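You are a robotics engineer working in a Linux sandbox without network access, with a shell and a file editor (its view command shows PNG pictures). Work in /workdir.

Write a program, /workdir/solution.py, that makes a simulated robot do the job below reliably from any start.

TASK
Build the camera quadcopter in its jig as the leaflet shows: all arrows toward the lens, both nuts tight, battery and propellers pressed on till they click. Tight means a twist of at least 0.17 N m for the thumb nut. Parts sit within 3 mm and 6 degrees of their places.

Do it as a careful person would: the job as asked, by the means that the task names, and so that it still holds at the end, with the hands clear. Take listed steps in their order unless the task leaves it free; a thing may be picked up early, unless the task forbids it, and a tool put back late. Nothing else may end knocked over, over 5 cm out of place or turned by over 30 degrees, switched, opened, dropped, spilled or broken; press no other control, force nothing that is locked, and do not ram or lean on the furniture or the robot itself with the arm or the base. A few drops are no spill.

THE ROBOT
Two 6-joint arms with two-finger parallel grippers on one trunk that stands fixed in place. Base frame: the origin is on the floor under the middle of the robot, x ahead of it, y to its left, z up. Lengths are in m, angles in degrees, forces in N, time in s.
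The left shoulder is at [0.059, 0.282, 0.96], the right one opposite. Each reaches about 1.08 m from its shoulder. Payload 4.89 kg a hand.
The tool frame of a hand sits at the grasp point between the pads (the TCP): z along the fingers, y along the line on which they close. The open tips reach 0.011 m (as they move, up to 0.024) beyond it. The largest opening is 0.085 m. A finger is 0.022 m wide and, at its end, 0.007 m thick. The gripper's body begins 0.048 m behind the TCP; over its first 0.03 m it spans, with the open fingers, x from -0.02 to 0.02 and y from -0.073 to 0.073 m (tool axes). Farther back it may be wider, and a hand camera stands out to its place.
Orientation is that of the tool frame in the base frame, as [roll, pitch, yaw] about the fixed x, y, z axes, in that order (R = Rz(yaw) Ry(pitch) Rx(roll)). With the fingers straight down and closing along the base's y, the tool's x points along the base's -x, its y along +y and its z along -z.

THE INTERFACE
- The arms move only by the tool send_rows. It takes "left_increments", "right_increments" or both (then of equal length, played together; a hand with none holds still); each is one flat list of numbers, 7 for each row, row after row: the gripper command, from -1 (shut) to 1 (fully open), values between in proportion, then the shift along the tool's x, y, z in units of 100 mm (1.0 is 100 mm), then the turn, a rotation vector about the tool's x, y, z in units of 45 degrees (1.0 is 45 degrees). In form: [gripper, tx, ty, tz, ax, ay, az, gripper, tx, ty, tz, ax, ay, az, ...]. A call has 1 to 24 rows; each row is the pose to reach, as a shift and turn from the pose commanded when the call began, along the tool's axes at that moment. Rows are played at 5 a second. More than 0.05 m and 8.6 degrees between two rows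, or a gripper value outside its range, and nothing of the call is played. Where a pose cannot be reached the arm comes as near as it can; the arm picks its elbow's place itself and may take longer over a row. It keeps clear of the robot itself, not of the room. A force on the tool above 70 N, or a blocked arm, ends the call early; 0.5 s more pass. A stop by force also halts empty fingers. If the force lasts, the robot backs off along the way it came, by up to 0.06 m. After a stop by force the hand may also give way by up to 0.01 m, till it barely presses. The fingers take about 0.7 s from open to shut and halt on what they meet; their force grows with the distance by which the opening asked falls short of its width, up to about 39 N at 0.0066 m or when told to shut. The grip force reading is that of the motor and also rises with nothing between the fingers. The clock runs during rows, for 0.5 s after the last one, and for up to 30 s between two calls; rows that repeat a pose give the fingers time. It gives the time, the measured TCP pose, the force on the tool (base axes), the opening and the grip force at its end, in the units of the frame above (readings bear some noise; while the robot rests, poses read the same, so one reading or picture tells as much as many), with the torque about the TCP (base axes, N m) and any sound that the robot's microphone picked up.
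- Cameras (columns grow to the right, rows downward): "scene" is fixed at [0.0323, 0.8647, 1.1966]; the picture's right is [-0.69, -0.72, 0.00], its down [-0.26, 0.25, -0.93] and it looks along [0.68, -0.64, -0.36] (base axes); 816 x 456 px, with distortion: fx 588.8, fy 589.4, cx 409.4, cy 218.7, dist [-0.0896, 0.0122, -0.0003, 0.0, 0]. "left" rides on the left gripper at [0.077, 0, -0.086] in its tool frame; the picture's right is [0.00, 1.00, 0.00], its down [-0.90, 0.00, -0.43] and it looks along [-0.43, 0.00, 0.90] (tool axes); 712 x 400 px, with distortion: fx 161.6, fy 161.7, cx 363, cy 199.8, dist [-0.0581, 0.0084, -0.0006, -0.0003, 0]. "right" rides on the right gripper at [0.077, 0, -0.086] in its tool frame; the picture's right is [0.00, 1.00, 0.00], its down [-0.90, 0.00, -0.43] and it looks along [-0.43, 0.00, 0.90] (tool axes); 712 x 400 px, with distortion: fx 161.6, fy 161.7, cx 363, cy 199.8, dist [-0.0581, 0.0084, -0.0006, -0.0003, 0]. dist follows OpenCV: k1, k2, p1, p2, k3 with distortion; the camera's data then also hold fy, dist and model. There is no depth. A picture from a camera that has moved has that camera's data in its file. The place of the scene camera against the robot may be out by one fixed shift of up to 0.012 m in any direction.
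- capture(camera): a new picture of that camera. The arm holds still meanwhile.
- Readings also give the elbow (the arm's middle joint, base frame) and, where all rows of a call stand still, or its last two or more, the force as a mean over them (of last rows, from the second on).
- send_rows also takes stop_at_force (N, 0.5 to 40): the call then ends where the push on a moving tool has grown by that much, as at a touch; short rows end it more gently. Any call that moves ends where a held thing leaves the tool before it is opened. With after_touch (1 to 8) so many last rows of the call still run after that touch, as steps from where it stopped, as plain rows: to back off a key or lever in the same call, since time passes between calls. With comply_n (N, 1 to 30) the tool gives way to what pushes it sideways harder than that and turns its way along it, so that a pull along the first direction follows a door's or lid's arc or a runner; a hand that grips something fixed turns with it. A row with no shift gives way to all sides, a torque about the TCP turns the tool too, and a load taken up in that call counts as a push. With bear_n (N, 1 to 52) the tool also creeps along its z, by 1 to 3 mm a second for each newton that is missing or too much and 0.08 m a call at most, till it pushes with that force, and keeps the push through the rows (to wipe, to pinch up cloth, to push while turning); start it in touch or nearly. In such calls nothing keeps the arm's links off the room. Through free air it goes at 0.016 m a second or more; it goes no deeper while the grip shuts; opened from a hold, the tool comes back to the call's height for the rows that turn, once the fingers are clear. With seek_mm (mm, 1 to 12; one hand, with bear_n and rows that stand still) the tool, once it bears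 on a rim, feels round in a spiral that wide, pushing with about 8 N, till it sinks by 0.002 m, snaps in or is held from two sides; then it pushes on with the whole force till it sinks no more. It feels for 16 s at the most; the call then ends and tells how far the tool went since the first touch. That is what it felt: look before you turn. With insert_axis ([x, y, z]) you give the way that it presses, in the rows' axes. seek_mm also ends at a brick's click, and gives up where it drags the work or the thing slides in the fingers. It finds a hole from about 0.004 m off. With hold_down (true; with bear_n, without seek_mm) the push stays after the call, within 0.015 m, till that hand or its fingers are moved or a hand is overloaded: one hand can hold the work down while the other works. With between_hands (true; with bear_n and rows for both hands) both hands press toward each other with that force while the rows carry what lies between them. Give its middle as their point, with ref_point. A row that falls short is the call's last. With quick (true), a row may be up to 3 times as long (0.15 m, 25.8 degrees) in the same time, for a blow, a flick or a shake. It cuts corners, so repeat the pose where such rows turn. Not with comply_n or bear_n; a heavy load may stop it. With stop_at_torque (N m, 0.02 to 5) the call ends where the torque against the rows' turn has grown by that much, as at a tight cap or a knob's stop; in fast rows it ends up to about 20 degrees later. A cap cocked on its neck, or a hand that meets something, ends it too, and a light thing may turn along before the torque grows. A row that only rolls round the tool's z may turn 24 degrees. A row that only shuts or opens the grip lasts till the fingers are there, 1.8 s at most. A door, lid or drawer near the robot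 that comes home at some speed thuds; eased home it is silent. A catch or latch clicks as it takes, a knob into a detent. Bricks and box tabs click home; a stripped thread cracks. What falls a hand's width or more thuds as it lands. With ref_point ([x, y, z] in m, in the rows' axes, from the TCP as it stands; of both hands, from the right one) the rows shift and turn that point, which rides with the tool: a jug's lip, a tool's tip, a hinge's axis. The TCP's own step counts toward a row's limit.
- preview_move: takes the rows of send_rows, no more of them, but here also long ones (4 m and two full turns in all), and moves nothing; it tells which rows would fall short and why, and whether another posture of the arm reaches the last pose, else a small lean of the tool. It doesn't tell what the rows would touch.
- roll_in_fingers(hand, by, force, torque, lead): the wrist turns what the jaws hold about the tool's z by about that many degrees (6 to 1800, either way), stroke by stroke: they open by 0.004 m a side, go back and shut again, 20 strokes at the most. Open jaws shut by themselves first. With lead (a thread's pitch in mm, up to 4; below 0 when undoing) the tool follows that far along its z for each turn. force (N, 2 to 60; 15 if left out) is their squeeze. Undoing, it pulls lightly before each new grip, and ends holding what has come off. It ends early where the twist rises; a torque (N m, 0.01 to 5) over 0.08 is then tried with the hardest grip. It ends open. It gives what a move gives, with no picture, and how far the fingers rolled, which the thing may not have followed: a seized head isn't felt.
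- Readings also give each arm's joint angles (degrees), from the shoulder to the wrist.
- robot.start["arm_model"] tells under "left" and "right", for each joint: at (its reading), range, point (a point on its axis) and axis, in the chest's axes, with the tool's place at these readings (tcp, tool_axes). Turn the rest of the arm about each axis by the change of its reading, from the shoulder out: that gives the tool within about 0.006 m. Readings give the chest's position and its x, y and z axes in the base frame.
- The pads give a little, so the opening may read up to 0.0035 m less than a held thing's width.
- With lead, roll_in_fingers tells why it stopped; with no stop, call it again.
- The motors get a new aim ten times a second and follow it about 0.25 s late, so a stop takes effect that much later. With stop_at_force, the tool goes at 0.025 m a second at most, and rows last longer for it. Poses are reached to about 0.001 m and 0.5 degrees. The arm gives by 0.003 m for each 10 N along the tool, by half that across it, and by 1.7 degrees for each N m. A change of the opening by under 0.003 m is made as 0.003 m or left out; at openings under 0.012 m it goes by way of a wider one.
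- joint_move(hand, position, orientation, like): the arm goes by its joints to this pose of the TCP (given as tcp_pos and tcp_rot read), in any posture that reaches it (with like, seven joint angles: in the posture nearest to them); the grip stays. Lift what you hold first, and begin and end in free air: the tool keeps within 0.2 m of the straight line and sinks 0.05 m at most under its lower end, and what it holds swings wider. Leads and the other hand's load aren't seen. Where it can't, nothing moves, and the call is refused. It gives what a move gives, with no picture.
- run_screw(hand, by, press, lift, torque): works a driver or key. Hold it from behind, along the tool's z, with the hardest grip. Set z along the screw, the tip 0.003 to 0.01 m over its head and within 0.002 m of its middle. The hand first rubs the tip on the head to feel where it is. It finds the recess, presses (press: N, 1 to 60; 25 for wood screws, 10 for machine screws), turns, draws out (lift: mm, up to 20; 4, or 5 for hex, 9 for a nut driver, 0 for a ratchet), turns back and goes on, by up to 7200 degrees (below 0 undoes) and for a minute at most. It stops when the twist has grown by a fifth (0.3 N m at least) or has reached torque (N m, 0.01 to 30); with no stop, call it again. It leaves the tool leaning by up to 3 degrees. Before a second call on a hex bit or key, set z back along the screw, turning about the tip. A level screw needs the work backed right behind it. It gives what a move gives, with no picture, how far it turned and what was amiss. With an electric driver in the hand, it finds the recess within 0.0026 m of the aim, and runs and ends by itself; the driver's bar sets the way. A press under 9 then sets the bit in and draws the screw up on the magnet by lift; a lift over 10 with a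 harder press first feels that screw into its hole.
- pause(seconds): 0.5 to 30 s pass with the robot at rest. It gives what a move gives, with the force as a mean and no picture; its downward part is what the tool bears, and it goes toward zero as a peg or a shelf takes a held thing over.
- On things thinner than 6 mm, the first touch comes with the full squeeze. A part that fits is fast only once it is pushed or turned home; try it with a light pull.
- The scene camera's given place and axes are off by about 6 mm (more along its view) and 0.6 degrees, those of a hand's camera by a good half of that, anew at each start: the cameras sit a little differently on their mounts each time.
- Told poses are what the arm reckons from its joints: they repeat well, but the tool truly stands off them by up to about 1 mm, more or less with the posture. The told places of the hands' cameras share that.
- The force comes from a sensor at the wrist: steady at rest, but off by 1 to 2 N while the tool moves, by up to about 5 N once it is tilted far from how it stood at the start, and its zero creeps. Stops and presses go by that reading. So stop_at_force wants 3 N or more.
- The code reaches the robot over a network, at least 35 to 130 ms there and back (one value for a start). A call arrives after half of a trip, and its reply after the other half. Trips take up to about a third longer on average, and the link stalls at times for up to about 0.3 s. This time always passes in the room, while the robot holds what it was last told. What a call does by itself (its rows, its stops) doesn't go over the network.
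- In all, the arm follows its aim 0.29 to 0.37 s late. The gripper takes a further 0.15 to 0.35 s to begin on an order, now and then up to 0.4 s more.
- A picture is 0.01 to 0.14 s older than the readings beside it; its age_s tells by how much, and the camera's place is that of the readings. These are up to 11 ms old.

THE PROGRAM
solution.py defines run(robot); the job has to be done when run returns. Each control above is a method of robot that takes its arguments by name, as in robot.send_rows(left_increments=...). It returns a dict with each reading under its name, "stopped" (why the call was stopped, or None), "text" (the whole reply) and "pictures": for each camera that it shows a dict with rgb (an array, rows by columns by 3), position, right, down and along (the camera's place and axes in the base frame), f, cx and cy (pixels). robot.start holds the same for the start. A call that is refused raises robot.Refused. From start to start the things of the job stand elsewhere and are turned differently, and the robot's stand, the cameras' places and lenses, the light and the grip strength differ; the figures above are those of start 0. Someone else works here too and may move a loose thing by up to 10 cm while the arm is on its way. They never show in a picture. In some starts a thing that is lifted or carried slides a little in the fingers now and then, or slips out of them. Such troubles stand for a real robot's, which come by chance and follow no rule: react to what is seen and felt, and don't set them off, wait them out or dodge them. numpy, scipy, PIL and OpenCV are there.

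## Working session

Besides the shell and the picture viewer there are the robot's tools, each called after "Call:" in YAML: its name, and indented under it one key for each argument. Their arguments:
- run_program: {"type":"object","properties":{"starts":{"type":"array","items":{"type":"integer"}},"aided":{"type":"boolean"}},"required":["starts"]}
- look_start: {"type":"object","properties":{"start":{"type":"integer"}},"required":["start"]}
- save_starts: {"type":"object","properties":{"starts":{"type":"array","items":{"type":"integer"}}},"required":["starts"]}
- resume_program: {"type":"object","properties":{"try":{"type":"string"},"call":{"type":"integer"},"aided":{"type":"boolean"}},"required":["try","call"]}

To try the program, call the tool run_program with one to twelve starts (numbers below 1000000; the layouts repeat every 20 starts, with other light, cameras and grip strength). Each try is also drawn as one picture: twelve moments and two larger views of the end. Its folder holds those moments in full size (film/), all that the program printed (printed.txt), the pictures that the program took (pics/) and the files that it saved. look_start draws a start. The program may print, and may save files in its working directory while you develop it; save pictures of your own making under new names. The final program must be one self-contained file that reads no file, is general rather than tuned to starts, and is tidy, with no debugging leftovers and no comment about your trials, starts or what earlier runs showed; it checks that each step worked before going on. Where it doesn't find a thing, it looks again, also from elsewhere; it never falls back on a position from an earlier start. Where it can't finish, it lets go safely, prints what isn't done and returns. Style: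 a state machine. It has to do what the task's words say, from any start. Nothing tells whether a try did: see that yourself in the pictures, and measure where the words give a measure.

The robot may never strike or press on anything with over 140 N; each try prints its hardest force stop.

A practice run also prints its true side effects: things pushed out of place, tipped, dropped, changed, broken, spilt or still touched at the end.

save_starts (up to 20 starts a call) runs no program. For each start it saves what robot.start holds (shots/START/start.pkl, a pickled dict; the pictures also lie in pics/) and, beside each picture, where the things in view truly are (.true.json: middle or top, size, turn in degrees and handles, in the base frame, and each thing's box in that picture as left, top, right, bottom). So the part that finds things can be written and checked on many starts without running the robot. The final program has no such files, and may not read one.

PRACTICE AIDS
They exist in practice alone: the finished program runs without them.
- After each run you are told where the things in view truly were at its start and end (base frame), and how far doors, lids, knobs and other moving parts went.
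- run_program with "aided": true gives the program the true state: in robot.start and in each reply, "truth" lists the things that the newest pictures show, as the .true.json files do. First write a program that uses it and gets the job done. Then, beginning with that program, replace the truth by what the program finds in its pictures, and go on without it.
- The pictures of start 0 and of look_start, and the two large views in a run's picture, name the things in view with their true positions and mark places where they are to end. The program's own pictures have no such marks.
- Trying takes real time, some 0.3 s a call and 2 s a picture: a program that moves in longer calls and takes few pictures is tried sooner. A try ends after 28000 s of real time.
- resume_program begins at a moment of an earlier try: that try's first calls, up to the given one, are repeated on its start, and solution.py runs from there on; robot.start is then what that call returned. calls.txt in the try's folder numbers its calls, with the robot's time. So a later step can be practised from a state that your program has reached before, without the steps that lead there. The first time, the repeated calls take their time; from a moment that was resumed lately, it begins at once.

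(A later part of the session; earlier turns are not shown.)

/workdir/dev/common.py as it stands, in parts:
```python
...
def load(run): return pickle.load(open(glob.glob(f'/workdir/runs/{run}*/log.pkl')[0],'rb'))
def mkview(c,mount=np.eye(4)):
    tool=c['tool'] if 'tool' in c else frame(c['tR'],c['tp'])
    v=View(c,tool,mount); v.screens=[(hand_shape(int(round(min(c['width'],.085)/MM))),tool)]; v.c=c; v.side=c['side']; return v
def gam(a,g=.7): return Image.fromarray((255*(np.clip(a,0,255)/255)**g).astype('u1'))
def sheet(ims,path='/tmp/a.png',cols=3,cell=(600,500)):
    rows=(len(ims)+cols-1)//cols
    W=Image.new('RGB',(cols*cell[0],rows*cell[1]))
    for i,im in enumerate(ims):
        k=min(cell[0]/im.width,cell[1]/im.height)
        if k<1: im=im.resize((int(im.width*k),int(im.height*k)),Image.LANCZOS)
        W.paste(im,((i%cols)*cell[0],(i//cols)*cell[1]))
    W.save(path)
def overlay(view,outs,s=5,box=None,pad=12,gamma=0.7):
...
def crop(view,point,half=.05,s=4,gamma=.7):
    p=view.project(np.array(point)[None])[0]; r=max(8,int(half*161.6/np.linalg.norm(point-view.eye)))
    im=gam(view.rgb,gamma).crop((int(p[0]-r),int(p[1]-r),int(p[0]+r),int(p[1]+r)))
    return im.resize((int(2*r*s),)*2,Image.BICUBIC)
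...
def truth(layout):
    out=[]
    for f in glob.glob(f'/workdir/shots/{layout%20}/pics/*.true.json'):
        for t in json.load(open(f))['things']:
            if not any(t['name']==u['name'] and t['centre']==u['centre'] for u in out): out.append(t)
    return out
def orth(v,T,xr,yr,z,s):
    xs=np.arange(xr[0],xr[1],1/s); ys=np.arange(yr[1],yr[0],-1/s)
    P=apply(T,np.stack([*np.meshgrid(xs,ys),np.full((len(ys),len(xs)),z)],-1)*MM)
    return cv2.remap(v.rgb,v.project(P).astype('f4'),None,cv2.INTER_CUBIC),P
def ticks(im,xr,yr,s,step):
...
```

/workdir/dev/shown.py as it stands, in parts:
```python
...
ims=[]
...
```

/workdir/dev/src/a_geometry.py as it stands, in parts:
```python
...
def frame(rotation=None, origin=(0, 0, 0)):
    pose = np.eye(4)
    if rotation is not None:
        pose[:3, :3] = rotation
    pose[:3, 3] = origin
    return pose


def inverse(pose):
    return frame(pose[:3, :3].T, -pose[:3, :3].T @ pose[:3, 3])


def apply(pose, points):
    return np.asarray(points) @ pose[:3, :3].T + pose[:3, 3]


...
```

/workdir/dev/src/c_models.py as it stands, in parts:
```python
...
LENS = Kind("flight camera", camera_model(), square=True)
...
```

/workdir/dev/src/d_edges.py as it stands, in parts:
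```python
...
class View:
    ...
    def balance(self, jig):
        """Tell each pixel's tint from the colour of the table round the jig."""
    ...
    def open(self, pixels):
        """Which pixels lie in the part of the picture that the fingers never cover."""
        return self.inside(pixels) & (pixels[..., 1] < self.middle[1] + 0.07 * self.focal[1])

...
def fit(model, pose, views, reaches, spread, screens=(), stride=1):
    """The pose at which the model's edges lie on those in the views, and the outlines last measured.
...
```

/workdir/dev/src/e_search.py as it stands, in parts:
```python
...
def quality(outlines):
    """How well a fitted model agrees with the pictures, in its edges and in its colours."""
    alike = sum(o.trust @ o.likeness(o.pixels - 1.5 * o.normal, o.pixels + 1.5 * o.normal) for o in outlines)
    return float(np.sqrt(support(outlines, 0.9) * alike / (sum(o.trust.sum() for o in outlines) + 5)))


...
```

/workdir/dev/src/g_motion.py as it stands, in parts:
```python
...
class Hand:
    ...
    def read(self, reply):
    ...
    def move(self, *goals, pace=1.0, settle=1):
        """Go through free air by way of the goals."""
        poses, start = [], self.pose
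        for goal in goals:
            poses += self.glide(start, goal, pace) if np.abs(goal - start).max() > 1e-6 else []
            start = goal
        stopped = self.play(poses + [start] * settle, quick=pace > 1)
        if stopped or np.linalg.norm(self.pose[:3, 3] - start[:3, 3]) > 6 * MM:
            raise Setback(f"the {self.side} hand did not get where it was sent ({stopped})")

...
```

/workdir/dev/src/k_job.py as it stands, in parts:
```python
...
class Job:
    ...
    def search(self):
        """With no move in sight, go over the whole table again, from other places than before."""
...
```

```bash
cd /workdir && python dev/sum.py 013 | cut -c1-1500 | sed 's/(the readings are from after the stop); the commanded pose is now the measured one//g; s/did not get where it was sent/NOTTHERE/g'; echo; grep -n "battery" runs/013_start64/log.txt | head -3; awk '/choose battery/{f=1} f' runs/013_start64/log.txt | cut -c1-200 | head -70
```

```text
013_start60 t=1670 calls=661 76:green pro:relay | 92:clamp pla:relay | 97:clamp pla:!!the clamp plate slipped out of the fingers | 127:motor arm:verify[0.3, 0.3, -0.6, 0.4, -1.6, 0.5, 0.4] | 142:clamp pla:relay | 165:motor arm:seek+2>+0(1.5) | 188:motor arm:seek+2>+1(2.3) | 194:motor arm:verify[-1.4, 1.8, -0.8, 0.1, -1.4, 2.9, 0.4] | 216:motor arm:verify[-0.2, -0.0, -0.9, -1.0, -0.6, -0.1, 0.4] | 234:clamp pla:seek+32>-1(0.1) | 277:flight ca:slide [-1.01 -0.06  0.68 -0.01  5.05 -0.02] px1.4 | 294:spacer sl:relay | 339:spacer sl:seek+30>+0(0.4) | 376:top deck:!!the top deck slipped out of the fingers | 405:top deck:seek+3>+0(1.7) | 450:thumb nut:THUD | 450:thumb nut:!!the thumb nut slipped out of the fingers | 467:thumb nut:relay | 477:thumb nut:remeas thumb q0.33 d9 | 507:thumb nut:!!the thumb nut does not come tight | 520:thumb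 nut:!!the fingers did not close on the thumb nut as they should | 532:thumb nut:!!the thumb nut slipped out of the fingers | 548:thumb nut:SEARCH | found 5 minq 0.55 | 585:thumb nut:SEARCH | found 5 minq 0.56 | 623:thumb nut:SEARCH | found 5 minq 0.57 | 661:thumb nut:SEARCH
013_start61 t=1114 calls=478 84:motor arm:seek+3>+1(1.9) | 104:motor arm:slide [-0.43  0.08  0.68 -0.    1.67  0.18] px1.4 | 108:motor arm:seek+4>+1(1.6) | 135:motor arm:verify[0.6, 0.4, -0.3, -0.6, -0.5, 0.1, 0.4] | 156:motor arm:verify[0.8, 0.0, -0.8, -1.0, -0.2, 0.2, 0.4] | 175:clamp pla:seek+2>+1(1.4) | 217:flight ca:slide [-1.58  0.01  1.3  -0.    7.07  0.01] px1.8 | 286:spacer sl:seek+3>+0(0.8) | 354:thumb nut:seek+10>+6(1.4) | 376:battery f:!!the battery slipped out of the fingers | 404:battery f:!!the right hand NOTTHERE (None) | 422:battery f:seek+8>+1(2.4) | 433:battery f:PRESS | 433:battery f:!!the left hand NOTTHERE (None) | 452:battery f:seek+7>+8(2.6) | 461:battery f:seek+8>+7(2.0) | 461:battery f:!!the battery does not go onto its seat | 467:battery f:!!the left hand NOTTHERE (None) | 469:battery f:!!the left hand NOTTHERE (stopped in row 2 (left hand): the force on the tool passed its limit at 80 N ) | 471:battery f:!!the left hand NOTTHERE (None) | 473:battery f:!!the left hand NOTTHERE (stopped in row 2 (left hand): the force on the tool passed its limit at 94 N ) | 475:battery f:!!the left hand NOTTHERE (None) | 477:battery f:!!the left hand did not ge
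013_start62 t=996 calls=427 88:motor arm:verify[-0.2, 0.0, -0.6, 0.4, -1.1, 0.5, 0.4] | 101:motor arm:slide [-0.1  -0.02  0.36  0.    0.9   0.07] px0.9 | 105:motor arm:seek+6>+2(2.1) | 105:motor arm:seek+2>+2(0.8) | 112:motor arm:slide [ 0.03  0.01  1.53 -0.    1.57  0.15] px2.6 | 183:clamp pla:seek+3>-0(0.7) | 202:speed con:slide [ 0.29  0.    3.72 -0.    0.52 -0.01] px3.1 | 215:flight ca:remeas flight q0.09 d13 | 236:flight ca:slide [-1.72 -0.05  1.54 -0.    6.61 -0.01] px1.8 | 257:flight co:slide [ 0.43  0.05  4.16  0.01  0.12 -0.02] px3.5 | 283:spacer sl:seek+29>+0(1.2) | 306:spacer sl:seek+29>+10(1.0) | 306:spacer sl:seek+10>+0(1.0) | 331:top deck:seek+3>+0(1.5) | 380:thumb nut:!!the thumb nut does not come tight | 394:thumb nut:!!the thumb nut did not come up freely | 408:thumb nut:!!the thumb nut did not come up freely | 414:thumb nut:!!the right hand NOTTHERE (None) | 416:thumb nut:!!the right hand NOTTHERE (stopped in row 2 (right hand): the force on the tool passed its limit at 101 N ) | 418:thumb nut:!!the right hand NOTTHERE (None) | 420:thumb nut:!!the right hand NOTTHERE (stopped in row 2 (right hand): the force on the tool passed its limit at 80 N ) | 422:thumb nut:!!the right hand NOTTHERE (None)
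013_start64 t=1585 calls=707 81:motor arm:slide [-0.05  0.13  0.21 -0.01 -1.33  0.1 ] px0.8 | 115:motor arm:remeas motor q0.01 d3 | 166:motor arm:verify[0.2, -0.8, -0.9, -0.4, -0.7, 0.0, 0.4] | 176:clamp pla:!!the fingers did not close on the clamp plate as they should | 197:clamp pla:seek+3>+0(0.7) | 234:flight ca:holdq0.33 | 243:flight ca:seek+7>-2(3.1) | 247:flight ca:!!the left hand NOTTHERE (stopped in row 2 (left hand): the held thing left the tool; the commanded pose is now the measured one) | 255:flight ca:holdq0.27 | 264:flight ca:seek+7>-2(1.1) | 270:flight ca:verify[-0.5, -1.5, -3.3, -0.7, -3.4, 0.4, 0.5] | 311:spacer sl:seek+4>-0(1.2) | 335:spacer sl:seek+29>+0(0.6) | 421:battery r:relay | 448:battery f:!!the left hand NOTTHERE (None) | 465:battery f:seek+5>+0(2.0) | 470:battery f:!!the left hand NOTTHERE (None) | 487:battery f:seek+5>-0(0.6) | 492:battery f:!!the left hand NOTTHERE (None) | 509:battery f:seek+6>+0(2.8) | 520:battery f:PRESS | 520:battery f:!!the left hand NOTTHERE (None) | 539:battery f:seek+6>-0(2.2) | 544:battery f:!!the left hand NOTTHERE (None) | 561:battery f:seek+6>+5(3.2) | 570:battery f:seek+7>-0(2.7) | 575:battery f:!!the left hand NOTTHERE (None) | 592:battery f:seek+7>+5(1.6) | 601:battery f:seek+5>-1(2.9) | 612:battery f:PRESS | 612:battery f:!!the left hand NOTTHERE (N

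376:choose battery relay right 15.03 12 [ 0.98 -0.14  0.75] [ 0.65 -0.06  0.77]
378:remeasure battery 2 [0.64] [-0.39 -0.81  0.    0.   -0.    1.15] 0.0
380:choose battery relay right 11.46 12 [ 0.98 -0.14  0.75] [ 0.65 -0.06  0.77]
choose battery relay right 15.03 12 [ 0.98 -0.14  0.75] [ 0.65 -0.06  0.77]
== inspect t=1047 call=417 cpu=35
remeasure battery 2 [0.64] [-0.39 -0.81  0.    0.   -0.    1.15] 0.0
== choose t=1056 call=421 cpu=35
choose battery relay right 11.46 12 [ 0.98 -0.14  0.75] [ 0.65 -0.06  0.77]
== take t=1056 call=421 cpu=36
down [ 0.66 -0.06 -0.09  0.17  0.31 -0.23] [-0.9  0.9  0.4]
shut 58.0 56.4 [-1.  -0.1  2.5] 35.5
hold [ 0.07 -0.03  0.02  0.    0.   -0.08] sight [ 0.44 -0.05 -0.19 -0.    1.14 -0.08] 0.64
== set_down t=1065 call=426 cpu=36
slide [ 0.2  -0.1   0.11 -0.   -0.3   0.01] px 0.33 [0.81 0.67 0.67 0.63 0.62 0.56 0.62 0.63 0.61]
   > 429 send_rows {'stop_at_force': 3.5} stopped in row 14 (right hand): F
set [-0.52  0.18  0.57  0.1  -0.22  0.14] [-0.9 -0.1  1.1]
== choose t=1075 call=431 cpu=36
CHECKPOINT 431 seated 13
choose battery fit left 2.33 0 [ 0.65 -0.06  0.75] [0.78 0.1  0.83]
== inspect t=1075 call=431 cpu=36
remeasure battery 2 [0.55] [-0.96  0.46 -0.   -0.   -0.    0.07] 0.0
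== choose t=1084 call=436 cpu=36
choose battery fit left 0.33 0 [ 0.65 -0.06  0.75] [0.78 0.1  0.83]
== take t=1084 call=436 cpu=36
down [-0.72  0.22  0.1  -0.1  -0.1   0.13] [ 1.6 -0.5  1.1]
shut 30.0 29.6 [ 1.4 -0.2  1.3] 35.6
hold [ 0.06 -0.49  0.02  0.    0.02 -0.2 ] sight [ 0.29 -0.51 -0.24 -0.    0.58 -0.22] 0.6
== aim t=1092 call=441 cpu=36
slide [-0.09 -0.1   0.03 -0.02 -0.12  0.03] px 0.15 [0.63 0.53 0.47 0.47 0.47 0.47 0.44 0.52 0.52]
seat [-0.15  0.22 -0.04 -0.    0.   -0.06] 0.57
== insert t=1096 call=445 cpu=37
   > 447 send_rows {'stop_at_force': 11} stopped in row 11 (left hand): F
felt [ 0.54  0.16  3.02  0.2  -0.09 -0.17] [ 2.3 -0.7  2. ]
== push t=1101 call=447 cpu=37
   > 448 send_rows {'stop_at_force': 24} heard: snap
pushed [ 0.14 -0.04 -0.28  0.3  -0.49 -0.17] 1
== release t=1104 call=448 cpu=37
SETBACK the left hand did not get where it was sent (None)
== recover t=1107 call=450 cpu=37
   > 451 pause {'seconds': 1} 
== choose t=1110 call=452 cpu=37
CHECKPOINT 452 seated 13
choose battery fit left 2.62 0 [0.78 0.1  0.81] [0.78 0.1  0.83]
== inspect t=1110 call=452 cpu=37
remeasure battery 2 [0.59] [ 1.4   0.41 -0.51  1.83 -2.14  0.14] 2.82
== choose t=1113 call=456 cpu=37
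choose battery fit left 1.17 0 [0.78 0.1  0.81] [0.78 0.1  0.83]
== take t=1113 call=456 cpu=37
down [ 0.44  0.64  0.09 -0.12  0.15 -0.18] [ 1.3 -0.4  1.3]
shut 30.0 29.6 [1.6 0.  1.6] 35.6
hold [-0.02 -0.36  0.07  0.25  1.19 -0.02] sight [ 0.01 -0.4   0.04  0.27  1.31 -0.04] 0.47
== aim t=1120 call=461 cpu=37
slide [-0.13  0.06  0.05  0.01 -0.05  0.  ] px 0.13 [0.57 0.49 0.37 0.37 0.37 0.37 0.42 0.3  0.27]
seat [-0.48  0.19 -0.05 -0.   -0.    0.04] 0.19
== insert t=1124 call=465 cpu=37
   > 467 send_rows {'stop_at_force': 11} stopped in row 10 (left hand): F
felt [ 0.85  1.23  5.41 -0.45  0.04 -0.27] [ 1.  -0.5 -3.2]
   > 468 send_rows {'bear_n': 8, 'seek_mm': 3} the left tool went since the first touch: [0.0011, 0.0003, -0.0057] | stopped in row 3 (left hand): it sank and bears again, or is held from two sides; t
sought [ 1.75  0.93  0.01 -0.45  0.64  0.23] [ 1.4 -1.  -0.3]
felt [ 1.75  0.93 -0.09 -0.45  0.64  0.23] [ 1.2 -0.1  3. ]
== push t=1141 call=469 cpu=37
pushed [ 1.75  0.53 -1.29 -0.25  0.14  0.13] 0
== release t=1143 call=470 cpu=37
SETBACK the left hand did not get where it was sent (None)
== recover t=1147 call=472 cpu=37
   > 473 pause {'seconds': 1} 
== choose t=1150 call=474 cpu=37
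CHECKPOINT 474 seated 13
choose battery fit left 2.62 0 [0.78 0.1  0.81] [0.78 0.1  0.83]
== inspect t=1150 call=474 cpu=37
remeasure battery 2 [0.61] [ 2.03  0.25 -1.43  0.15 -1.42  0.49] 1.42
== choose t=1153 call=478 cpu=38
choose battery fit left 1.39 0 [0.78 0.1  0.81] [0.79 0.1  0.83]
```

```bash
cd /workdir && awk '/choose thumb/{f=1} f' runs/013_start60/log.txt | cut -c1-210 | grep -v "^== \(choose\|inspect\)\|CHECK" | sed -n 1,95p
```

```text
choose thumb nut fit left 2.01 0 [0.61 0.02 0.75] [0.82 0.15 0.83]
remeasure thumb nut 2 [0.75] [-1.11  0.07  0.   -0.    0.   -4.47] 0.0
remeasure green propeller 2 [0.74] [-0.3  -0.77  0.    0.   -0.    0.21] 0.0
choose thumb nut fit left 0.01 0 [0.61 0.02 0.75] [0.82 0.15 0.83]
== take t=750 call=420 cpu=37
down [ 0.38 -0.14  0.23  0.1   0.17 -0.07] [ 0.3 -1.2 -0.1]
shut 23.6 24.6 [ 0.4 -1.2  0.1] 33.7
hold [-0.1   0.21 -0.03 -0.    0.   -0.  ] sight [-0.43  0.18  0.26 -0.02  0.38 -0.  ] 0.51
== aim t=758 call=425 cpu=37
slide [-0.11 -0.14  0.47 -0.    1.21  0.  ] px 0.31 [0.84 0.7  0.7  0.69 0.69 0.69 0.67 0.67 0.67]
seat [-1.06 -0.33  0.04 -0.   -0.   -1.03] 0.61
== insert t=763 call=429 cpu=38
   > 431 send_rows {'stop_at_force': 4} stopped in row 10 (left hand): F
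felt [ 0.87  0.81  5.09  0.2  -0.1   0.07] [1.4 0.3 1. ]
== screw t=767 call=431 cpu=38
   > 432 roll_in_fingers {'hand': 'left', 'by': 900, 'lead': 1, 'torque': 0.26} fingers rolled: 900.0 | strokes: 7
rolled 2.69
   > 433 roll_in_fingers {'hand': 'left', 'by': 900, 'lead': 1, 'torque': 0.26} fingers rolled: 900.0 | strokes: 7
rolled -0.01
   > 434 roll_in_fingers {'hand': 'left', 'by': 900, 'lead': 1, 'torque': 0.26} fingers rolled: 385.0 | strokes: 5 | stopped: the twist at the wrist rose to the torque asked for
rolled -0.81
   > 435 roll_in_fingers {'hand': 'left', 'by': 900, 'lead': 1, 'torque': 0.26} fingers rolled: 0.0 | strokes: 2 | stopped: the twist at the wrist rose to the torque asked for
rolled -0.71
== release t=950 call=435 cpu=38
== verify t=951 call=436 cpu=38
seat [-0.1   0.48 -0.01 -0.   -0.   -0.49] 0.59
verify [-0.38 -0.5   0.01 -1.69  2.34  0.  ] 0.69
== record t=954 call=440 cpu=38
choose thumb nut fit right 2.37 0 [ 0.76 -0.34  0.75] [0.74 0.15 0.83]
remeasure thumb nut 2 [0.73] [ 0.1   0.33  0.    0.    0.   -1.31] 0.0
choose thumb nut fit right 0.37 0 [ 0.76 -0.34  0.75] [0.74 0.15 0.83]
== take t=963 call=445 cpu=38
down [-0.48 -0.02  0.03  0.02  0.2   0.24] [ 0.3 -0.1  0.9]
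shut 24.9 24.6 [ 1.2 -0.4  1.7] 33.1
hold [ 0.05  0.16  0.02 -0.    0.01  0.  ] sight [-0.29  0.17  0.43 -0.02  1.68  0.  ] 0.63
== aim t=971 call=450 cpu=39
   > 451 send_rows {'quick': False} heard: thud | stopped in row 7 (right hand): the held thing left the tool; the commanded pose is now the measured one
SETBACK the thumb nut slipped out of the fingers
== recover t=974 call=451 cpu=39
   > 452 pause {'seconds': 1} 
choose thumb nut relay right 9.68 0 [ 0.76 -0.24  0.75] [0.61 0.11 0.77]
remeasure thumb nut 3 [0.57] [-0.41  2.52 -1.38 19.4   0.11 -3.  ] 33.49
choose thumb nut relay right 5.42 0 [ 0.76 -0.24  0.75] [0.61 0.11 0.77]
== take t=992 call=467 cpu=40
down [ 0.45  0.25 -0.6   0.19  0.15 -0.36] [ 1.4  0.3 -0.6]
shut 26.0 24.6 [ 1.5  0.8 -0.7] 34.0
hold [-0.13 -0.86 -0.11  0.15 -0.04 -0.03] sight [-0.16 -1.05 -0.19  0.15  0.33 -0.04] 0.4
== set_down t=1000 call=472 cpu=40
slide [-0.22 -0.05  0.23  0.01  2.37 -0.  ] px 0.33 [0.54 0.44 0.44 0.46 0.45 0.42 0.42 0.43 0.22]
   > 475 send_rows {'stop_at_force': 3.5} stopped in row 13 (right hand): F
set [ 0.01 -0.29  2.18  0.05 -0.32  0.03] [ 0.7 -0.4  1.5]
choose thumb nut fit left 2.01 0 [0.61 0.11 0.75] [0.74 0.15 0.83]
remeasure thumb nut 2 [0.33] [ -8.24  -3.09   3.22 -17.85  60.37   5.26] 62.93
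choose thumb nut fit left 2.23 0 [0.6  0.11 0.74] [0.74 0.15 0.83]
remeasure thumb nut 3 [0.74] [-0.88  1.46  0.63  9.    5.2  -0.79] 4.53
choose thumb nut fit left 0.16 0 [0.6  0.11 0.74] [0.74 0.15 0.83]
== take t=1034 call=496 cpu=41
down [ 0.09 -0.61  0.42  0.12 -0.06 -0.04] [ 0.8 -0.4 -0.2]
shut 24.9 24.6 [ 0.8 -0.5  0. ] 33.7
hold [-0.1  -0.18 -0.08 -0.05  0.03 -0.02] sight [-0.65 -0.19  0.06 -0.05  6.01 -0.02] 0.51
== aim t=1042 call=501 cpu=41
slide [-0.37  0.22  0.04  0.    2.81 -0.  ] px 0.56 [0.71 0.59 0.58 0.5  0.52 0.51 0.56 0.55 0.09]
seat [-0.46  0.49  0.05 -0.    0.   -0.22] 0.49
== insert t=1046 call=505 cpu=41
   > 507 send_rows {'stop_at_force': 4} stopped in row 10 (left hand): F
felt [ 0.29  0.53  5.9   0.08  0.34 -0.22] [ 0.2 -0.5 -1.1]
== screw t=1051 call=507 cpu=41
   > 508 roll_in_fingers {'hand': 'left', 'by': 900, 'lead': 1, 'torque': 0.26} fingers rolled: 140.0 | strokes: 2 | stopped: the grip shut on nothing
rolled 5.1
   > 509 roll_in_fingers {'hand': 'left', 'by': 900, 'lead': 1, 'torque': 0.26} fingers rolled: 559.0 | strokes: 7 | stopped: it turns too hard, or the strokes slip, at about 0.16 N m
rolled 2.5
   > 510 roll_in_fingers {'hand': 'left', 'by': 900, 'lead': 1, 'torque': 0.26} fingers rolled: 900.0 | strokes: 6
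rolled 3.3
   > 511 roll_in_fingers {'hand': 'left', 'by': 900, 'lead': 1, 'torque': 0.26} fingers rolled: 552.0 | strokes: 7
rolled 3.0
   > 512 roll_in_fingers {'hand': 'left', 'by': 900, 'lead': 1, 'torque': 0.26} fingers rolled: 790.0 | strokes: 5
rolled 3.1
   > 513 roll_in_fingers {'hand': 'left', 'by': 900, 'lead': 1, 'torque': 0.26} fingers rolled: 720.0 | strokes: 7
rolled 3.5
   > 514 roll_in_fingers {'hand': 'left', 'by': 900, 'lead': 1, 'torque': 0.26} fingers rolled: 900.0 | strokes: 6
rolled 3.5
SETBACK the thumb nut does not come tight
== recover t=1498 call=514 cpu=42
   > 515 pause {'seconds': 1} 
choose thumb nut fit left 2.02 0 [0.74 0.15 0.81] [0.74 0.15 0.83]
remeasure thumb nut 2 [0.61] [ -3.36  -1.68  -0.74 -10.17  14.92   1.78] 18.06
choose thumb nut fit left 1.07 0 [0.73 0.15 0.81] [0.74 0.15 0.83]
== take t=1505 call=520 cpu=42
down [-0.14  0.47  0.05  0.06 -0.14 -0.21] [ 1.2 -0.4 -1.1]
shut 20.3 24.6 [1.2 1.5 4.2] 33.6
SETBACK the fingers did not close on the thumb nut as they should
== recover t=1511 call=523 cpu=42
   > 524 pause {'seconds': 1} 
choose thumb nut fit left 3.07 0 [0.73 0.15 0.81] [0.74 0.15 0.83]
remeasure thumb nut 3 [0.65] [-0.12 -0.26 -0.26  5.76  0.99  2.85] 16.25
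```

```bash
cd /workdir && awk '/choose thumb/{f=1} f' runs/013_start62/log.txt | cut -c1-210 | grep -v "^== \(choose\|inspect\)\|CHECK" | sed -n 9,62p
```

```text
slide [-0.13 -0.    0.19 -0.    0.59  0.  ] px 0.09 [0.94 0.78 0.78 0.77 0.76 0.77 0.76 0.76 0.76]
seat [ 0.68  0.75  0.14 -0.    0.   -0.24] 0.55
== insert t=577 call=354 cpu=31
   > 356 send_rows {'stop_at_force': 4} stopped in row 9 (right hand): F
felt [-0.42 -0.46  5.41  0.07 -0.18 -0.16] [0.3 0.  0.8]
== screw t=582 call=356 cpu=31
   > 357 roll_in_fingers {'hand': 'right', 'by': 900, 'lead': 1, 'torque': 0.26} fingers rolled: 900.0 | strokes: 7
rolled 4.31
   > 358 roll_in_fingers {'hand': 'right', 'by': 900, 'lead': 1, 'torque': 0.26} fingers rolled: 900.0 | strokes: 7
rolled 2.81
   > 359 roll_in_fingers {'hand': 'right', 'by': 900, 'lead': 1, 'torque': 0.26} fingers rolled: 453.0 | strokes: 5 | stopped: the twist at the wrist rose to the torque asked for
rolled 1.81
   > 360 roll_in_fingers {'hand': 'right', 'by': 900, 'lead': 1, 'torque': 0.26} fingers rolled: 5.0 | strokes: 2 | stopped: the twist at the wrist rose to the torque asked for
rolled 1.91
== release t=770 call=360 cpu=31
== verify t=771 call=361 cpu=31
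seat [ 0.41  0.75  0.12 -0.    0.    0.26] 0.63
verify [-0.05 -0.13  0.45  0.7   2.85 -0.12] 0.65
== record t=774 call=365 cpu=32
choose thumb nut fit right 2.01 0 [0.44 0.02 0.75] [ 0.59 -0.05  0.83]
remeasure thumb nut 2 [0.77] [ 0.07  0.3  -0.    0.    0.    1.55] 0.0
choose thumb nut fit right 0.01 0 [0.44 0.02 0.75] [ 0.59 -0.05  0.83]
== take t=780 call=369 cpu=32
down [-0.17 -0.35  0.53 -0.06  0.22  0.11] [-0.1  0.1  0.7]
shut 24.5 24.6 [0.1 0.1 0.8] 40.9
hold [-0.14  0.12 -0.05  0.    0.01 -0.  ] sight [-0.34  0.13  0.13  0.01  1.5  -0.  ] 0.76
== aim t=788 call=374 cpu=32
slide [-0.15 -0.   -0.16  0.   -1.63 -0.  ] px 0.32 [0.87 0.73 0.17 0.72 0.73 0.73 0.69 0.66 0.1 ]
seat [ 0.02  0.26  0.09 -0.    0.   -0.05] 0.52
== insert t=793 call=378 cpu=33
   > 380 send_rows {'stop_at_force': 4} stopped in row 10 (right hand): F
felt [ 0.02  0.1   5.35 -0.22 -0.29 -0.33] [-0.1 -0.2  0.4]
== screw t=797 call=380 cpu=33
   > 381 roll_in_fingers {'hand': 'right', 'by': 900, 'lead': 1, 'torque': 0.26} fingers rolled: 900.0 | strokes: 7
rolled 4.35
   > 382 roll_in_fingers {'hand': 'right', 'by': 900, 'lead': 1, 'torque': 0.26} fingers rolled: 870.0 | strokes: 6 | stopped: the grip shut on nothing
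rolled 6.35
   > 383 roll_in_fingers {'hand': 'right', 'by': 900, 'lead': 1, 'torque': 0.26} fingers rolled: 0.0 | strokes: 0 | stopped: the jaws are shut, and hold nothing
rolled 6.85
   > 384 roll_in_fingers {'hand': 'right', 'by': 900, 'lead': 1, 'torque': 0.26} fingers rolled: 0.0 | strokes: 0 | stopped: the jaws are shut, and hold nothing
rolled 6.85
   > 385 roll_in_fingers {'hand': 'right', 'by': 900, 'lead': 1, 'torque': 0.26} fingers rolled: 0.0 | strokes: 0 | stopped: the jaws are shut, and hold nothing
rolled 6.85
   > 386 roll_in_fingers {'hand': 'right', 'by': 900, 'lead': 1, 'torque': 0.26} fingers rolled: 0.0 | strokes: 0 | stopped: the jaws are shut, and hold nothing
rolled 6.85
   > 387 roll_in_fingers {'hand': 'right', 'by': 900, 'lead': 1, 'torque': 0.26} fingers rolled: 0.0 | strokes: 0 | stopped: the jaws are shut, and hold nothing
rolled 6.85
SETBACK the thumb nut does not come tight
== recover t=944 call=387 cpu=33
   > 388 pause {'seconds': 1} 
choose thumb nut fit right 2.01 0 [ 0.59 -0.05  0.81] [ 0.59 -0.05  0.83]
remeasure thumb nut 2 [0.73] [-0.01 -1.04  1.64 -1.27 -0.14 -0.23] 1.28
choose thumb nut fit right 0.05 0 [ 0.59 -0.05  0.81] [ 0.59 -0.05  0.83]
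== take t=952 call=394 cpu=33
```

```bash
cd /workdir && sed -n 380,384p runs/013_start62/calls.txt | cut -c1-400; cat dev/shown.py; python dev/shown.py 013_start60 nut 2>&1 | tail -3
```

```text
380 797.0 s send_rows
381 862.0 s roll_in_fingers
382 933.4 s roll_in_fingers
383 935.7 s roll_in_fingers
384 937.9 s roll_in_fingers
"""shown.py run [tag words] : overlays recorded by show()"""
import sys; sys.path[:0]=['/workdir/dev']
from common import *
from types import SimpleNamespace as NS
d=glob.glob(f'/workdir/runs/{sys.argv[1]}*/')[0]; R=pickle.load(open(d+'log.pkl','rb')); S=pickle.load(open(d+'shown.pkl','rb'))
words=[w for w in sys.argv[2:] if not w[0].isdigit()]; rng=[w for w in sys.argv[2:] if w[0].isdigit()]
S=[s for s in S if all(any(x in str(s[1]) for x in w.split('|')) for w in words)]
if rng: a,b=map(int,rng[0].split('-')); S=[s for s in S if a<=s[0]<=b]
ims=[]
for n,tag,px,nr,off,w in S[:24]:
    if not len(px): continue
    v=NS(rgb=R[n]['rgb'],size=np.array([712,400])); k=max(1.5,min(6,450/(np.ptp(px,axis=0).max()+24)))
    im=overlay(v,[NS(pixels=px,normal=nr,offset=off,weight=w)],k); ImageDraw.Draw(im).text((2,2),f'{n} {tag}',fill='yellow'); ims.append(im)
cols=4 if len(ims)<=12 else 6
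sheet(ims,cols=cols,cell=(1800//cols,1500//cols)); print(len(S))
31
```

```bash
cd /workdir && python - <<'EOF'
import pickle
S=pickle.load(open('runs/013_start60/shown.pkl','rb'))
print([(s[0],s[1][0]) for s in S if 'nut' in str(s[1])])
EOF
python dev/shown.py 013_start60 nut 178-230
```

```text
[(137, 'inspect'), (138, 'inspect'), (139, 'take'), (141, 'aim'), (140, 'aim'), (141, 'aim'), (142, 'verify'), (143, 'verify'), (142, 'verify'), (143, 'verify'), (144, 'inspect'), (145, 'inspect'), (146, 'take'), (151, 'inspect'), (152, 'inspect'), (153, 'inspect'), (154, 'take'), (155, 'set_down'), (162, 'inspect'), (163, 'inspect'), (164, 'inspect'), (165, 'take'), (167, 'aim'), (166, 'aim'), (167, 'aim'), (168, 'inspect'), (169, 'inspect'), (170, 'inspect'), (171, 'inspect'), (172, 'inspect'), (173, 'take')]Traceback (most recent call last):
    fh = fp.fileno()
         ^^^^^^^^^
AttributeError: '_idat' object has no attribute 'fileno'

During handling of the above exception, another exception occurred:

Traceback (most recent call last):
  File "/workdir/dev/shown.py", line 15, in <module>
    sheet(ims,cols=cols,cell=(1800//cols,1500//cols)); print(len(S))
    ~~~~~^^^^^^^^^^^^^^^^^^^^^^^^^^^^^^^^^^^^^^^^^^^^
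  File "/workdir/dev/common.py", line 17, in sheet
    W.save(path)
    ~~~~~~^^^^^^
ValueError: cannot write empty image
```

```bash
cd /workdir && python dev/shown.py 013_start60 nut 142-173 && python - <<'EOF'
import sys; sys.path[:0]=['/workdir/dev']
from common import *
R=load('013_start60'); ims=[]
for n in (142,143,162,163,168,169,170,171,172,173):
    c=R[n]; v=mkview(c,c['mount']); p=(0.823,0.149,.81) if n<150 else (.6,.11,.75) if n<165 else (.735,.15,.81)
    im=crop(v,p,.035,6,.6); ImageDraw.Draw(im).text((2,2),f'{n} {c["tag"][0]}',fill='yellow'); ims.append(im)
sheet(ims,cols=5,cell=(340,340))
EOF
```

```text
25
```

View /tmp/a.png

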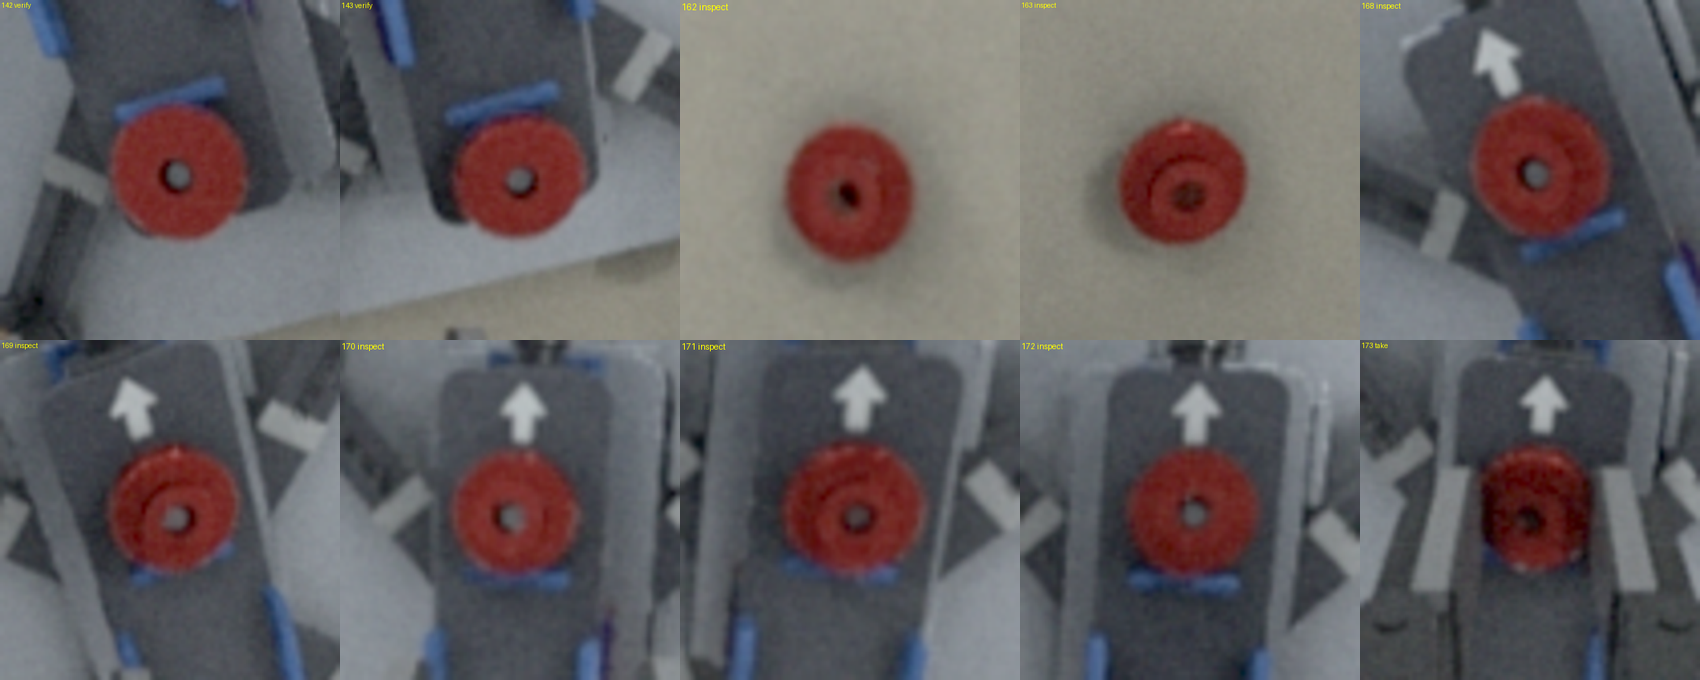

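```bash
cd /workdir && python - <<'EOF'
import glob,re
for d in sorted(glob.glob('runs/013*')):
    L=open(d+'/log.txt').read().split('\n'); out=[]
    for i,l in enumerate(L):
        if l.startswith('choose'): part=l.split()[1][:3]+l.split()[2][:2]
        if l.startswith('== insert') and part[:3]!='bat':
            j=next(k for k in range(i,len(L)) if L[k].startswith('felt') or L[k].startswith('SETB'))
            m=re.search(r'row (\d+)',L[j-1]); n=[float(x) for x in re.findall(r'-?\d+\.?\d*',L[j])]
            if len(n)>8: out.append(f"{part} r{m.group(1) if m else '-'} z{n[2]:+.1f} f{n[8]:.1f}")
    print(d[-2:],' | '.join(out))
EOF
python - <<'EOF'
import sys; sys.path[:0]=['/workdir/dev']
from common import *
from types import SimpleNamespace as NS
ims=[]
for run in ('013_start60','013_start61','013_start64'):
    d=f'/workdir/runs/{run}/'; R=pickle.load(open(d+'log.pkl','rb')); S=pickle.load(open(d+'shown.pkl','rb'))
    S=[s for s in S if 'camera' in str(s[1])]
    take=[s for s in S if s[1][0]=='take'][0]; aim=[s for s in S if s[1][0]=='aim'][0]; ver=[s for s in S if s[1][0]=='verify'][-1]; ins=[s for s in S if s[1][0]=='inspect'][-1]
    for n,tag,px,nr,off,w in (ins,take,aim,ver):
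        v=NS(rgb=R[n]['rgb'],size=np.array([712,400]))
        im=overlay(v,[NS(pixels=px,normal=nr,offset=off,weight=w)],6,gamma=.5); ImageDraw.Draw(im).text((2,2),f'{run} {n} {tag}',fill='yellow'); ims.append(im)
sheet(ims,cols=4,cell=(420,420))
EOF
```

```text
60 motar r12 z+0.2 f1.2 | motar r11 z+2.1 f0.6 | motar r12 z+2.0 f0.0 | motar r12 z-0.1 f0.2 | clapl r14 z+32.4 f0.6 | speco r20 z+0.7 f1.4 | flica r- z-2.3 f1.7 | flico r14 z+0.2 f1.6 | spasl r14 z+29.5 f0.9 | spasl r9 z+0.1 f1.4 | topde r15 z+3.5 f2.2 | thunu r10 z+5.1 f1.0 | thunu r10 z+5.9 f-1.1
61 motar r10 z+3.1 f1.0 | motar r11 z+4.0 f-0.1 | motar r12 z+0.3 f0.3 | motar r12 z+0.4 f0.6 | clapl r11 z+1.8 f0.5 | speco r20 z+0.7 f1.2 | flica r- z-2.4 f0.5 | flico r14 z-0.1 f0.5 | spasl r9 z-0.0 f0.1 | spasl r13 z+1.9 f1.0 | topde r15 z+0.8 f0.2 | thunu r10 z+5.7 f0.5 | thunu r7 z+9.8 f-1.2
62 motar r12 z+0.3 f0.2 | motar r9 z+5.6 f1.2 | motar r12 z+1.0 f0.8 | motar r12 z+0.0 f0.7 | motar r12 z-0.2 f-0.1 | clapl r14 z-1.1 f0.0 | speco r20 z+1.4 f1.2 | flica r- z-2.2 f0.4 | flico r14 z+0.6 f1.5 | spasl r14 z+29.1 f0.3 | spasl r14 z+29.4 f1.0 | topde r14 z+3.2 f0.7 | thunu r9 z+5.4 f0.8 | thunu r10 z+5.3 f0.4
64 motar r12 z-0.2 f0.1 | motar r12 z-0.0 f1.1 | motar r12 z-0.1 f1.1 | motar r12 z+0.1 f1.2 | clapl r14 z+3.0 f-7.0 | speco r20 z+0.6 f1.1 | flica r8 z+6.5 f2.1 | flica r8 z+7.1 f1.1 | flico r14 z+0.3 f1.6 | spasl r7 z+6.4 f1.0 | spasl r15 z+29.3 f1.3 | topde r15 z+0.6 f1.6 | thunu r9 z+5.5 f1.0 | thunu r10 z+5.7 f0.9
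```

View /tmp/a.png

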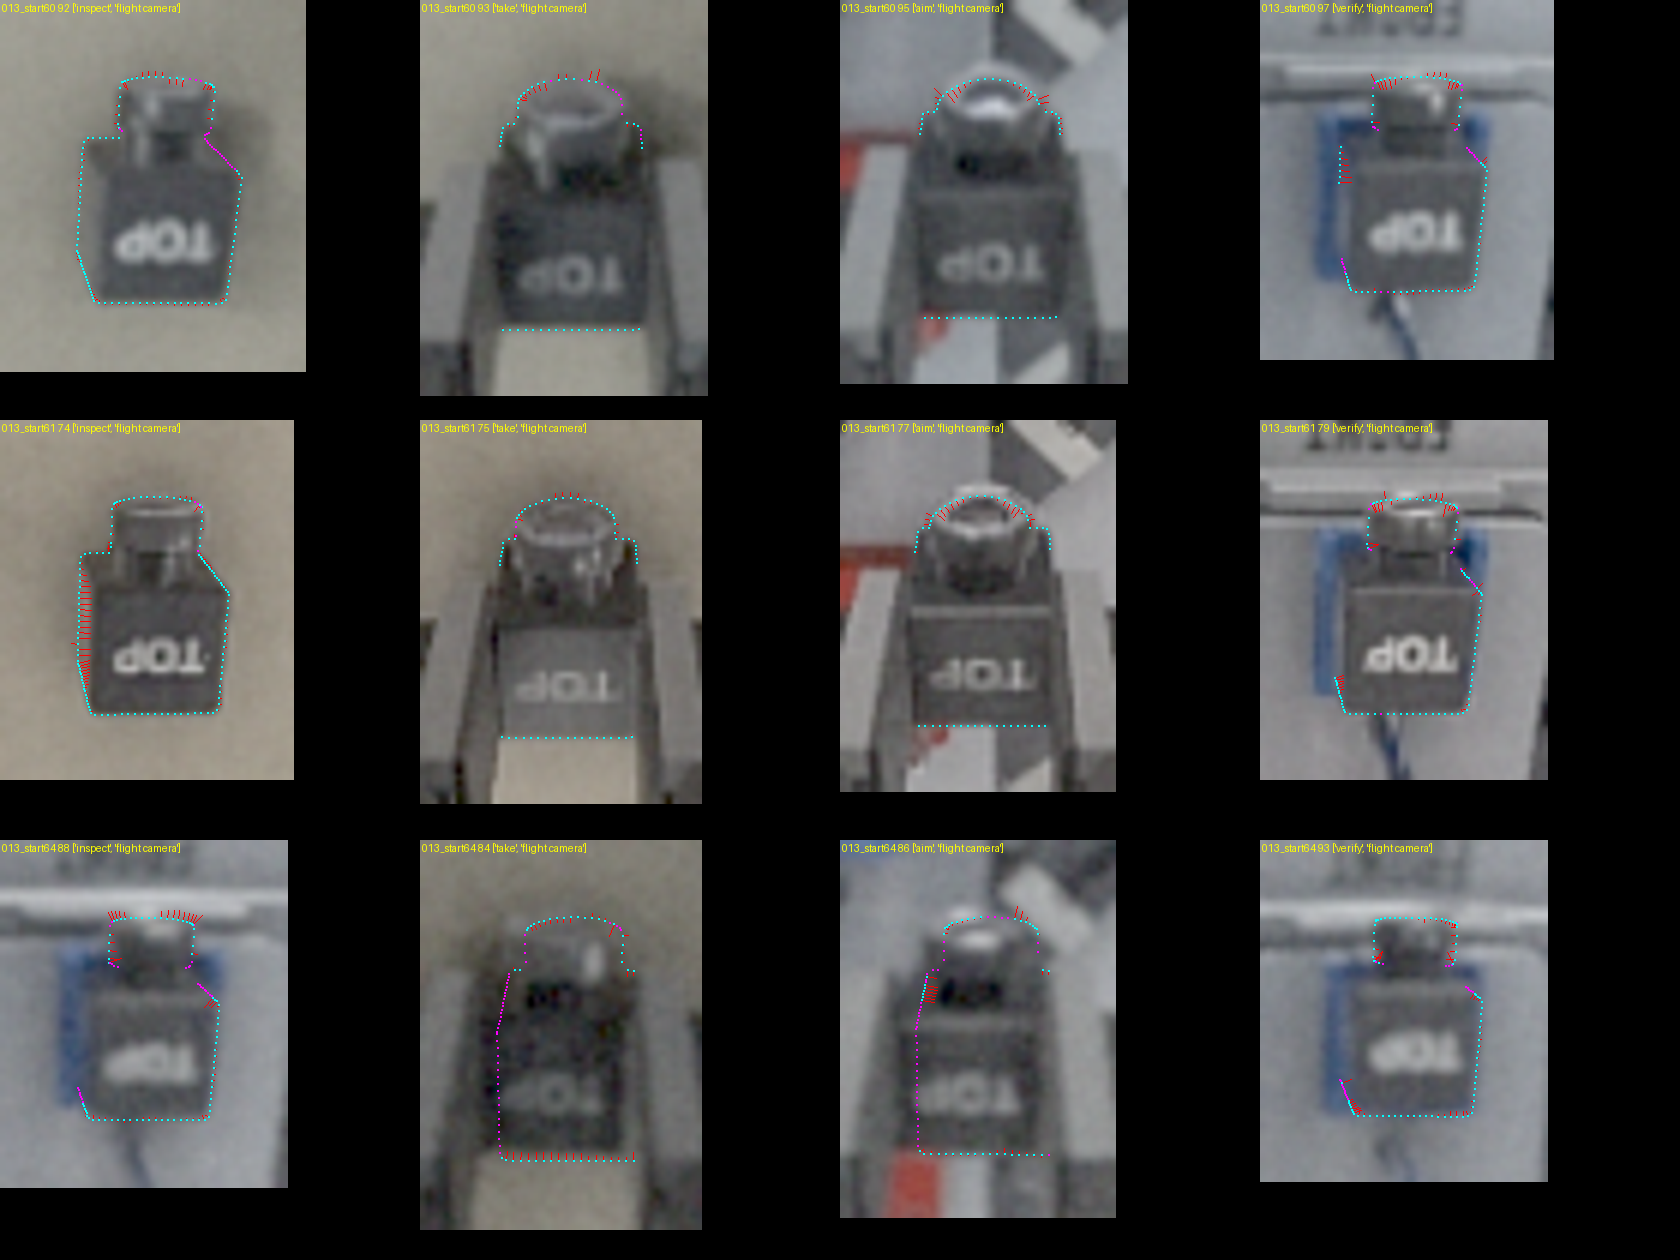

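```bash
cd /workdir && python - <<'EOF'
import sys; sys.path[:0]=['/workdir/dev']
from common import *
from e_search import *
def views(run,ns):
    R=load(run); out=[]
    for n in ns:
        c=R[n]; v=mkview(c,c['mount']); out.append(v)
    return out
def ck(run,call):
    return pickle.load(open(f'/workdir/runs/{run}/ck{call}.pkl','rb'))
ims=[]
for run,ns in (('013_start60',(91,92)),('013_start61',(73,74))):
    cks=sorted(int(f.split('ck')[-1][:-4]) for f in glob.glob(f'runs/{run}/ck*.pkl'))
    C=ck(run,cks[3]); T=[T for n,T,q in C['loose'] if n=='flight camera'][0]; V=[v.balance(C['jig']) for v in views(run,ns)]
    T,o=fit(LENS.model,T,V,(5,3,2,1.5),((.01,.01,1e-5),(.01,.01,15)))
    print(quality(o))
    for v in V:
        ims.append(ticks(gam(orth(v,T,(-14,22),(-14,14),22,14)[0],.6),(-14,22),(-14,14),14,2))
C=ck('013_start60',440); J=C['jig']
for v in views('013_start60',(168,169,171,172)):
    T=J@frame(origin=(0.044,0,0.061)); ims.append(ticks(gam(orth(v,T,(-18,18),(-14,14),14,14)[0],.8),(-18,18),(-14,14),14,2)); print(apply(inverse(T),v.eye)*1000)
sheet(ims,cols=4,cell=(504,392))
EOF
```

```text
0.656173641053452
0.7444791034060927
[  2.38  -35.087 147.534]
[ 47.167  12.919 132.734]
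[ 38.388  27.512 162.152]
[ -4.465   8.171 161.61 ]
```

View /tmp/a.png

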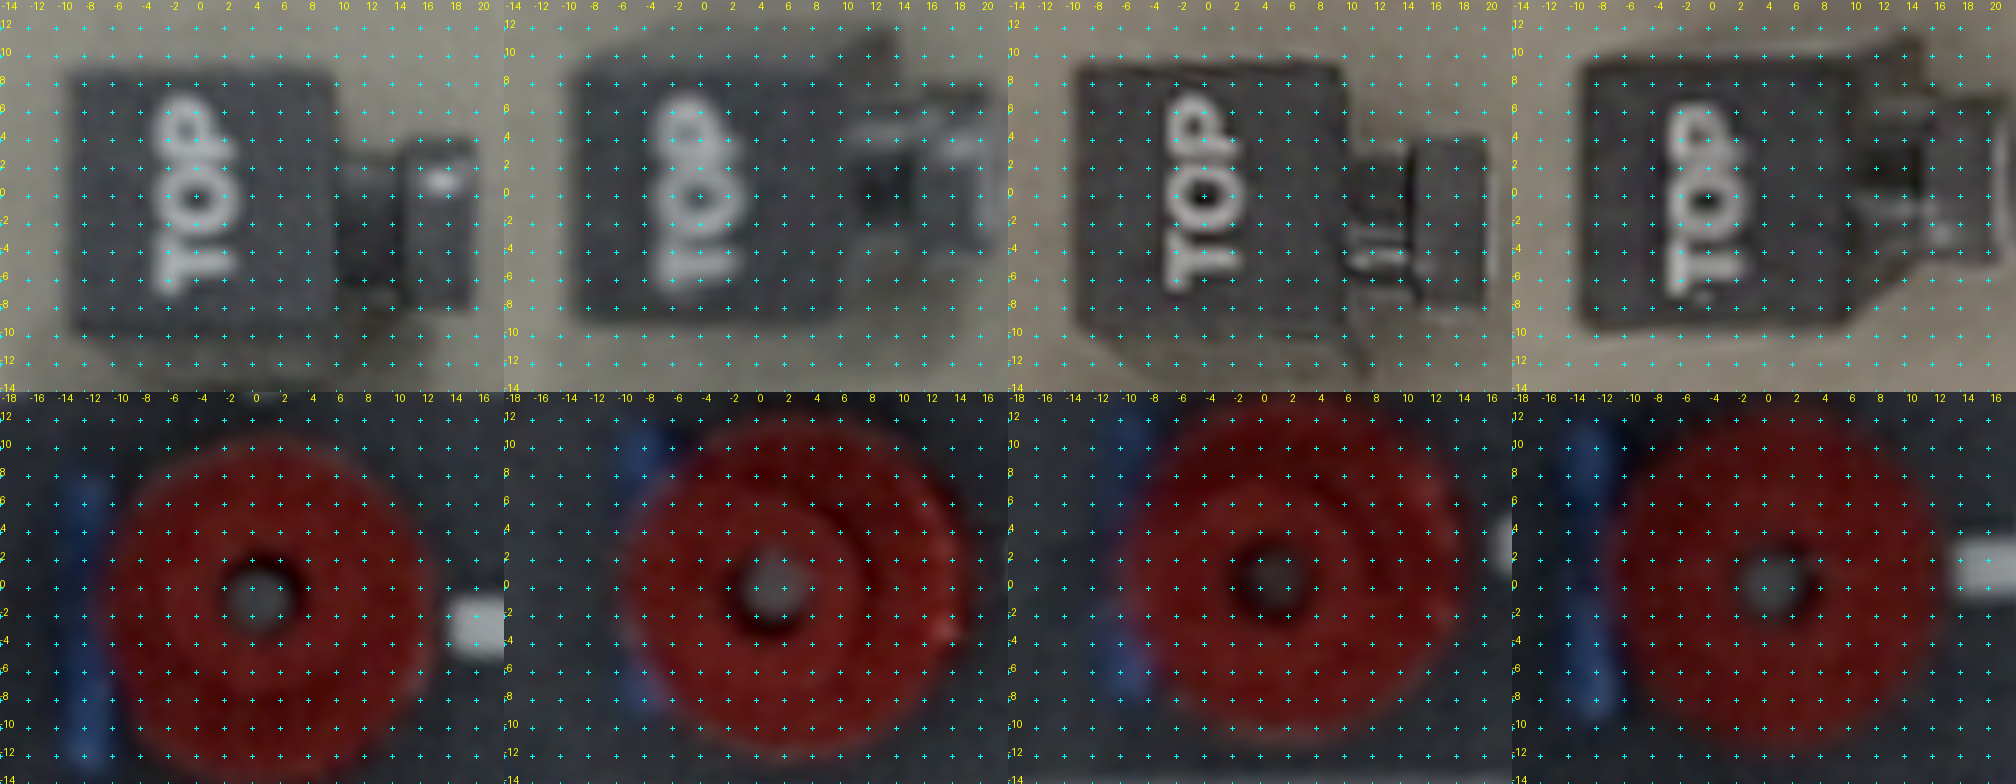

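```bash
cd /workdir && python - <<'EOF'
import sys; sys.path[:0]=['/workdir/dev']
from common import *
from e_search import *
for l in range(20):
    print(l,[(t['name'].split()[-1][:4],t['tilt']) for t in truth(l) if t['tilt']>20],end='; ')
print([t for t in truth(0) if 'nut' in t['name']][0])
R=load('013_start60'); C=pickle.load(open('runs/013_start60/ck440.pkl','rb')); J=C['jig']
ims=[]
for n,p in ((173,None),(165,None),(154,None),(139,None),(151,(.76,-.24,.75)),(152,(.76,-.24,.75)),(153,(.76,-.24,.75)),(155,None)):
    c=R[n]; v=mkview(c,c['mount']); p=apply(v.tool,(0,0,.018)) if p is None else p
    im=crop(v,p,.025,8,.6); ImageDraw.Draw(im).text((2,2),f'{n} {c["tag"][0]}',fill='yellow'); ims.append(im)
sheet(ims,cols=4,cell=(440,440))
EOF
```

```text
0 []; 1 []; 2 []; 3 []; 4 []; 5 []; 6 [('nut', 44)]; 7 [('prop', 96)]; 8 []; 9 [('nut', 43)]; 10 []; 11 [('slee', 72)]; 12 [('prop', 96)]; 13 []; 14 []; 15 [('prop', 96)]; 16 [('prop', 25)]; 17 []; 18 []; 19 []; {'name': 'thumb nut', 'centre': [0.614, 0.017, 0.747], 'size': [0.025, 0.024, 0.014], 'yaw': -61.0, 'tilt': 0, 'foot_top_z': [0.74, 0.754], 'box': [511, 248, 525, 260]}
```

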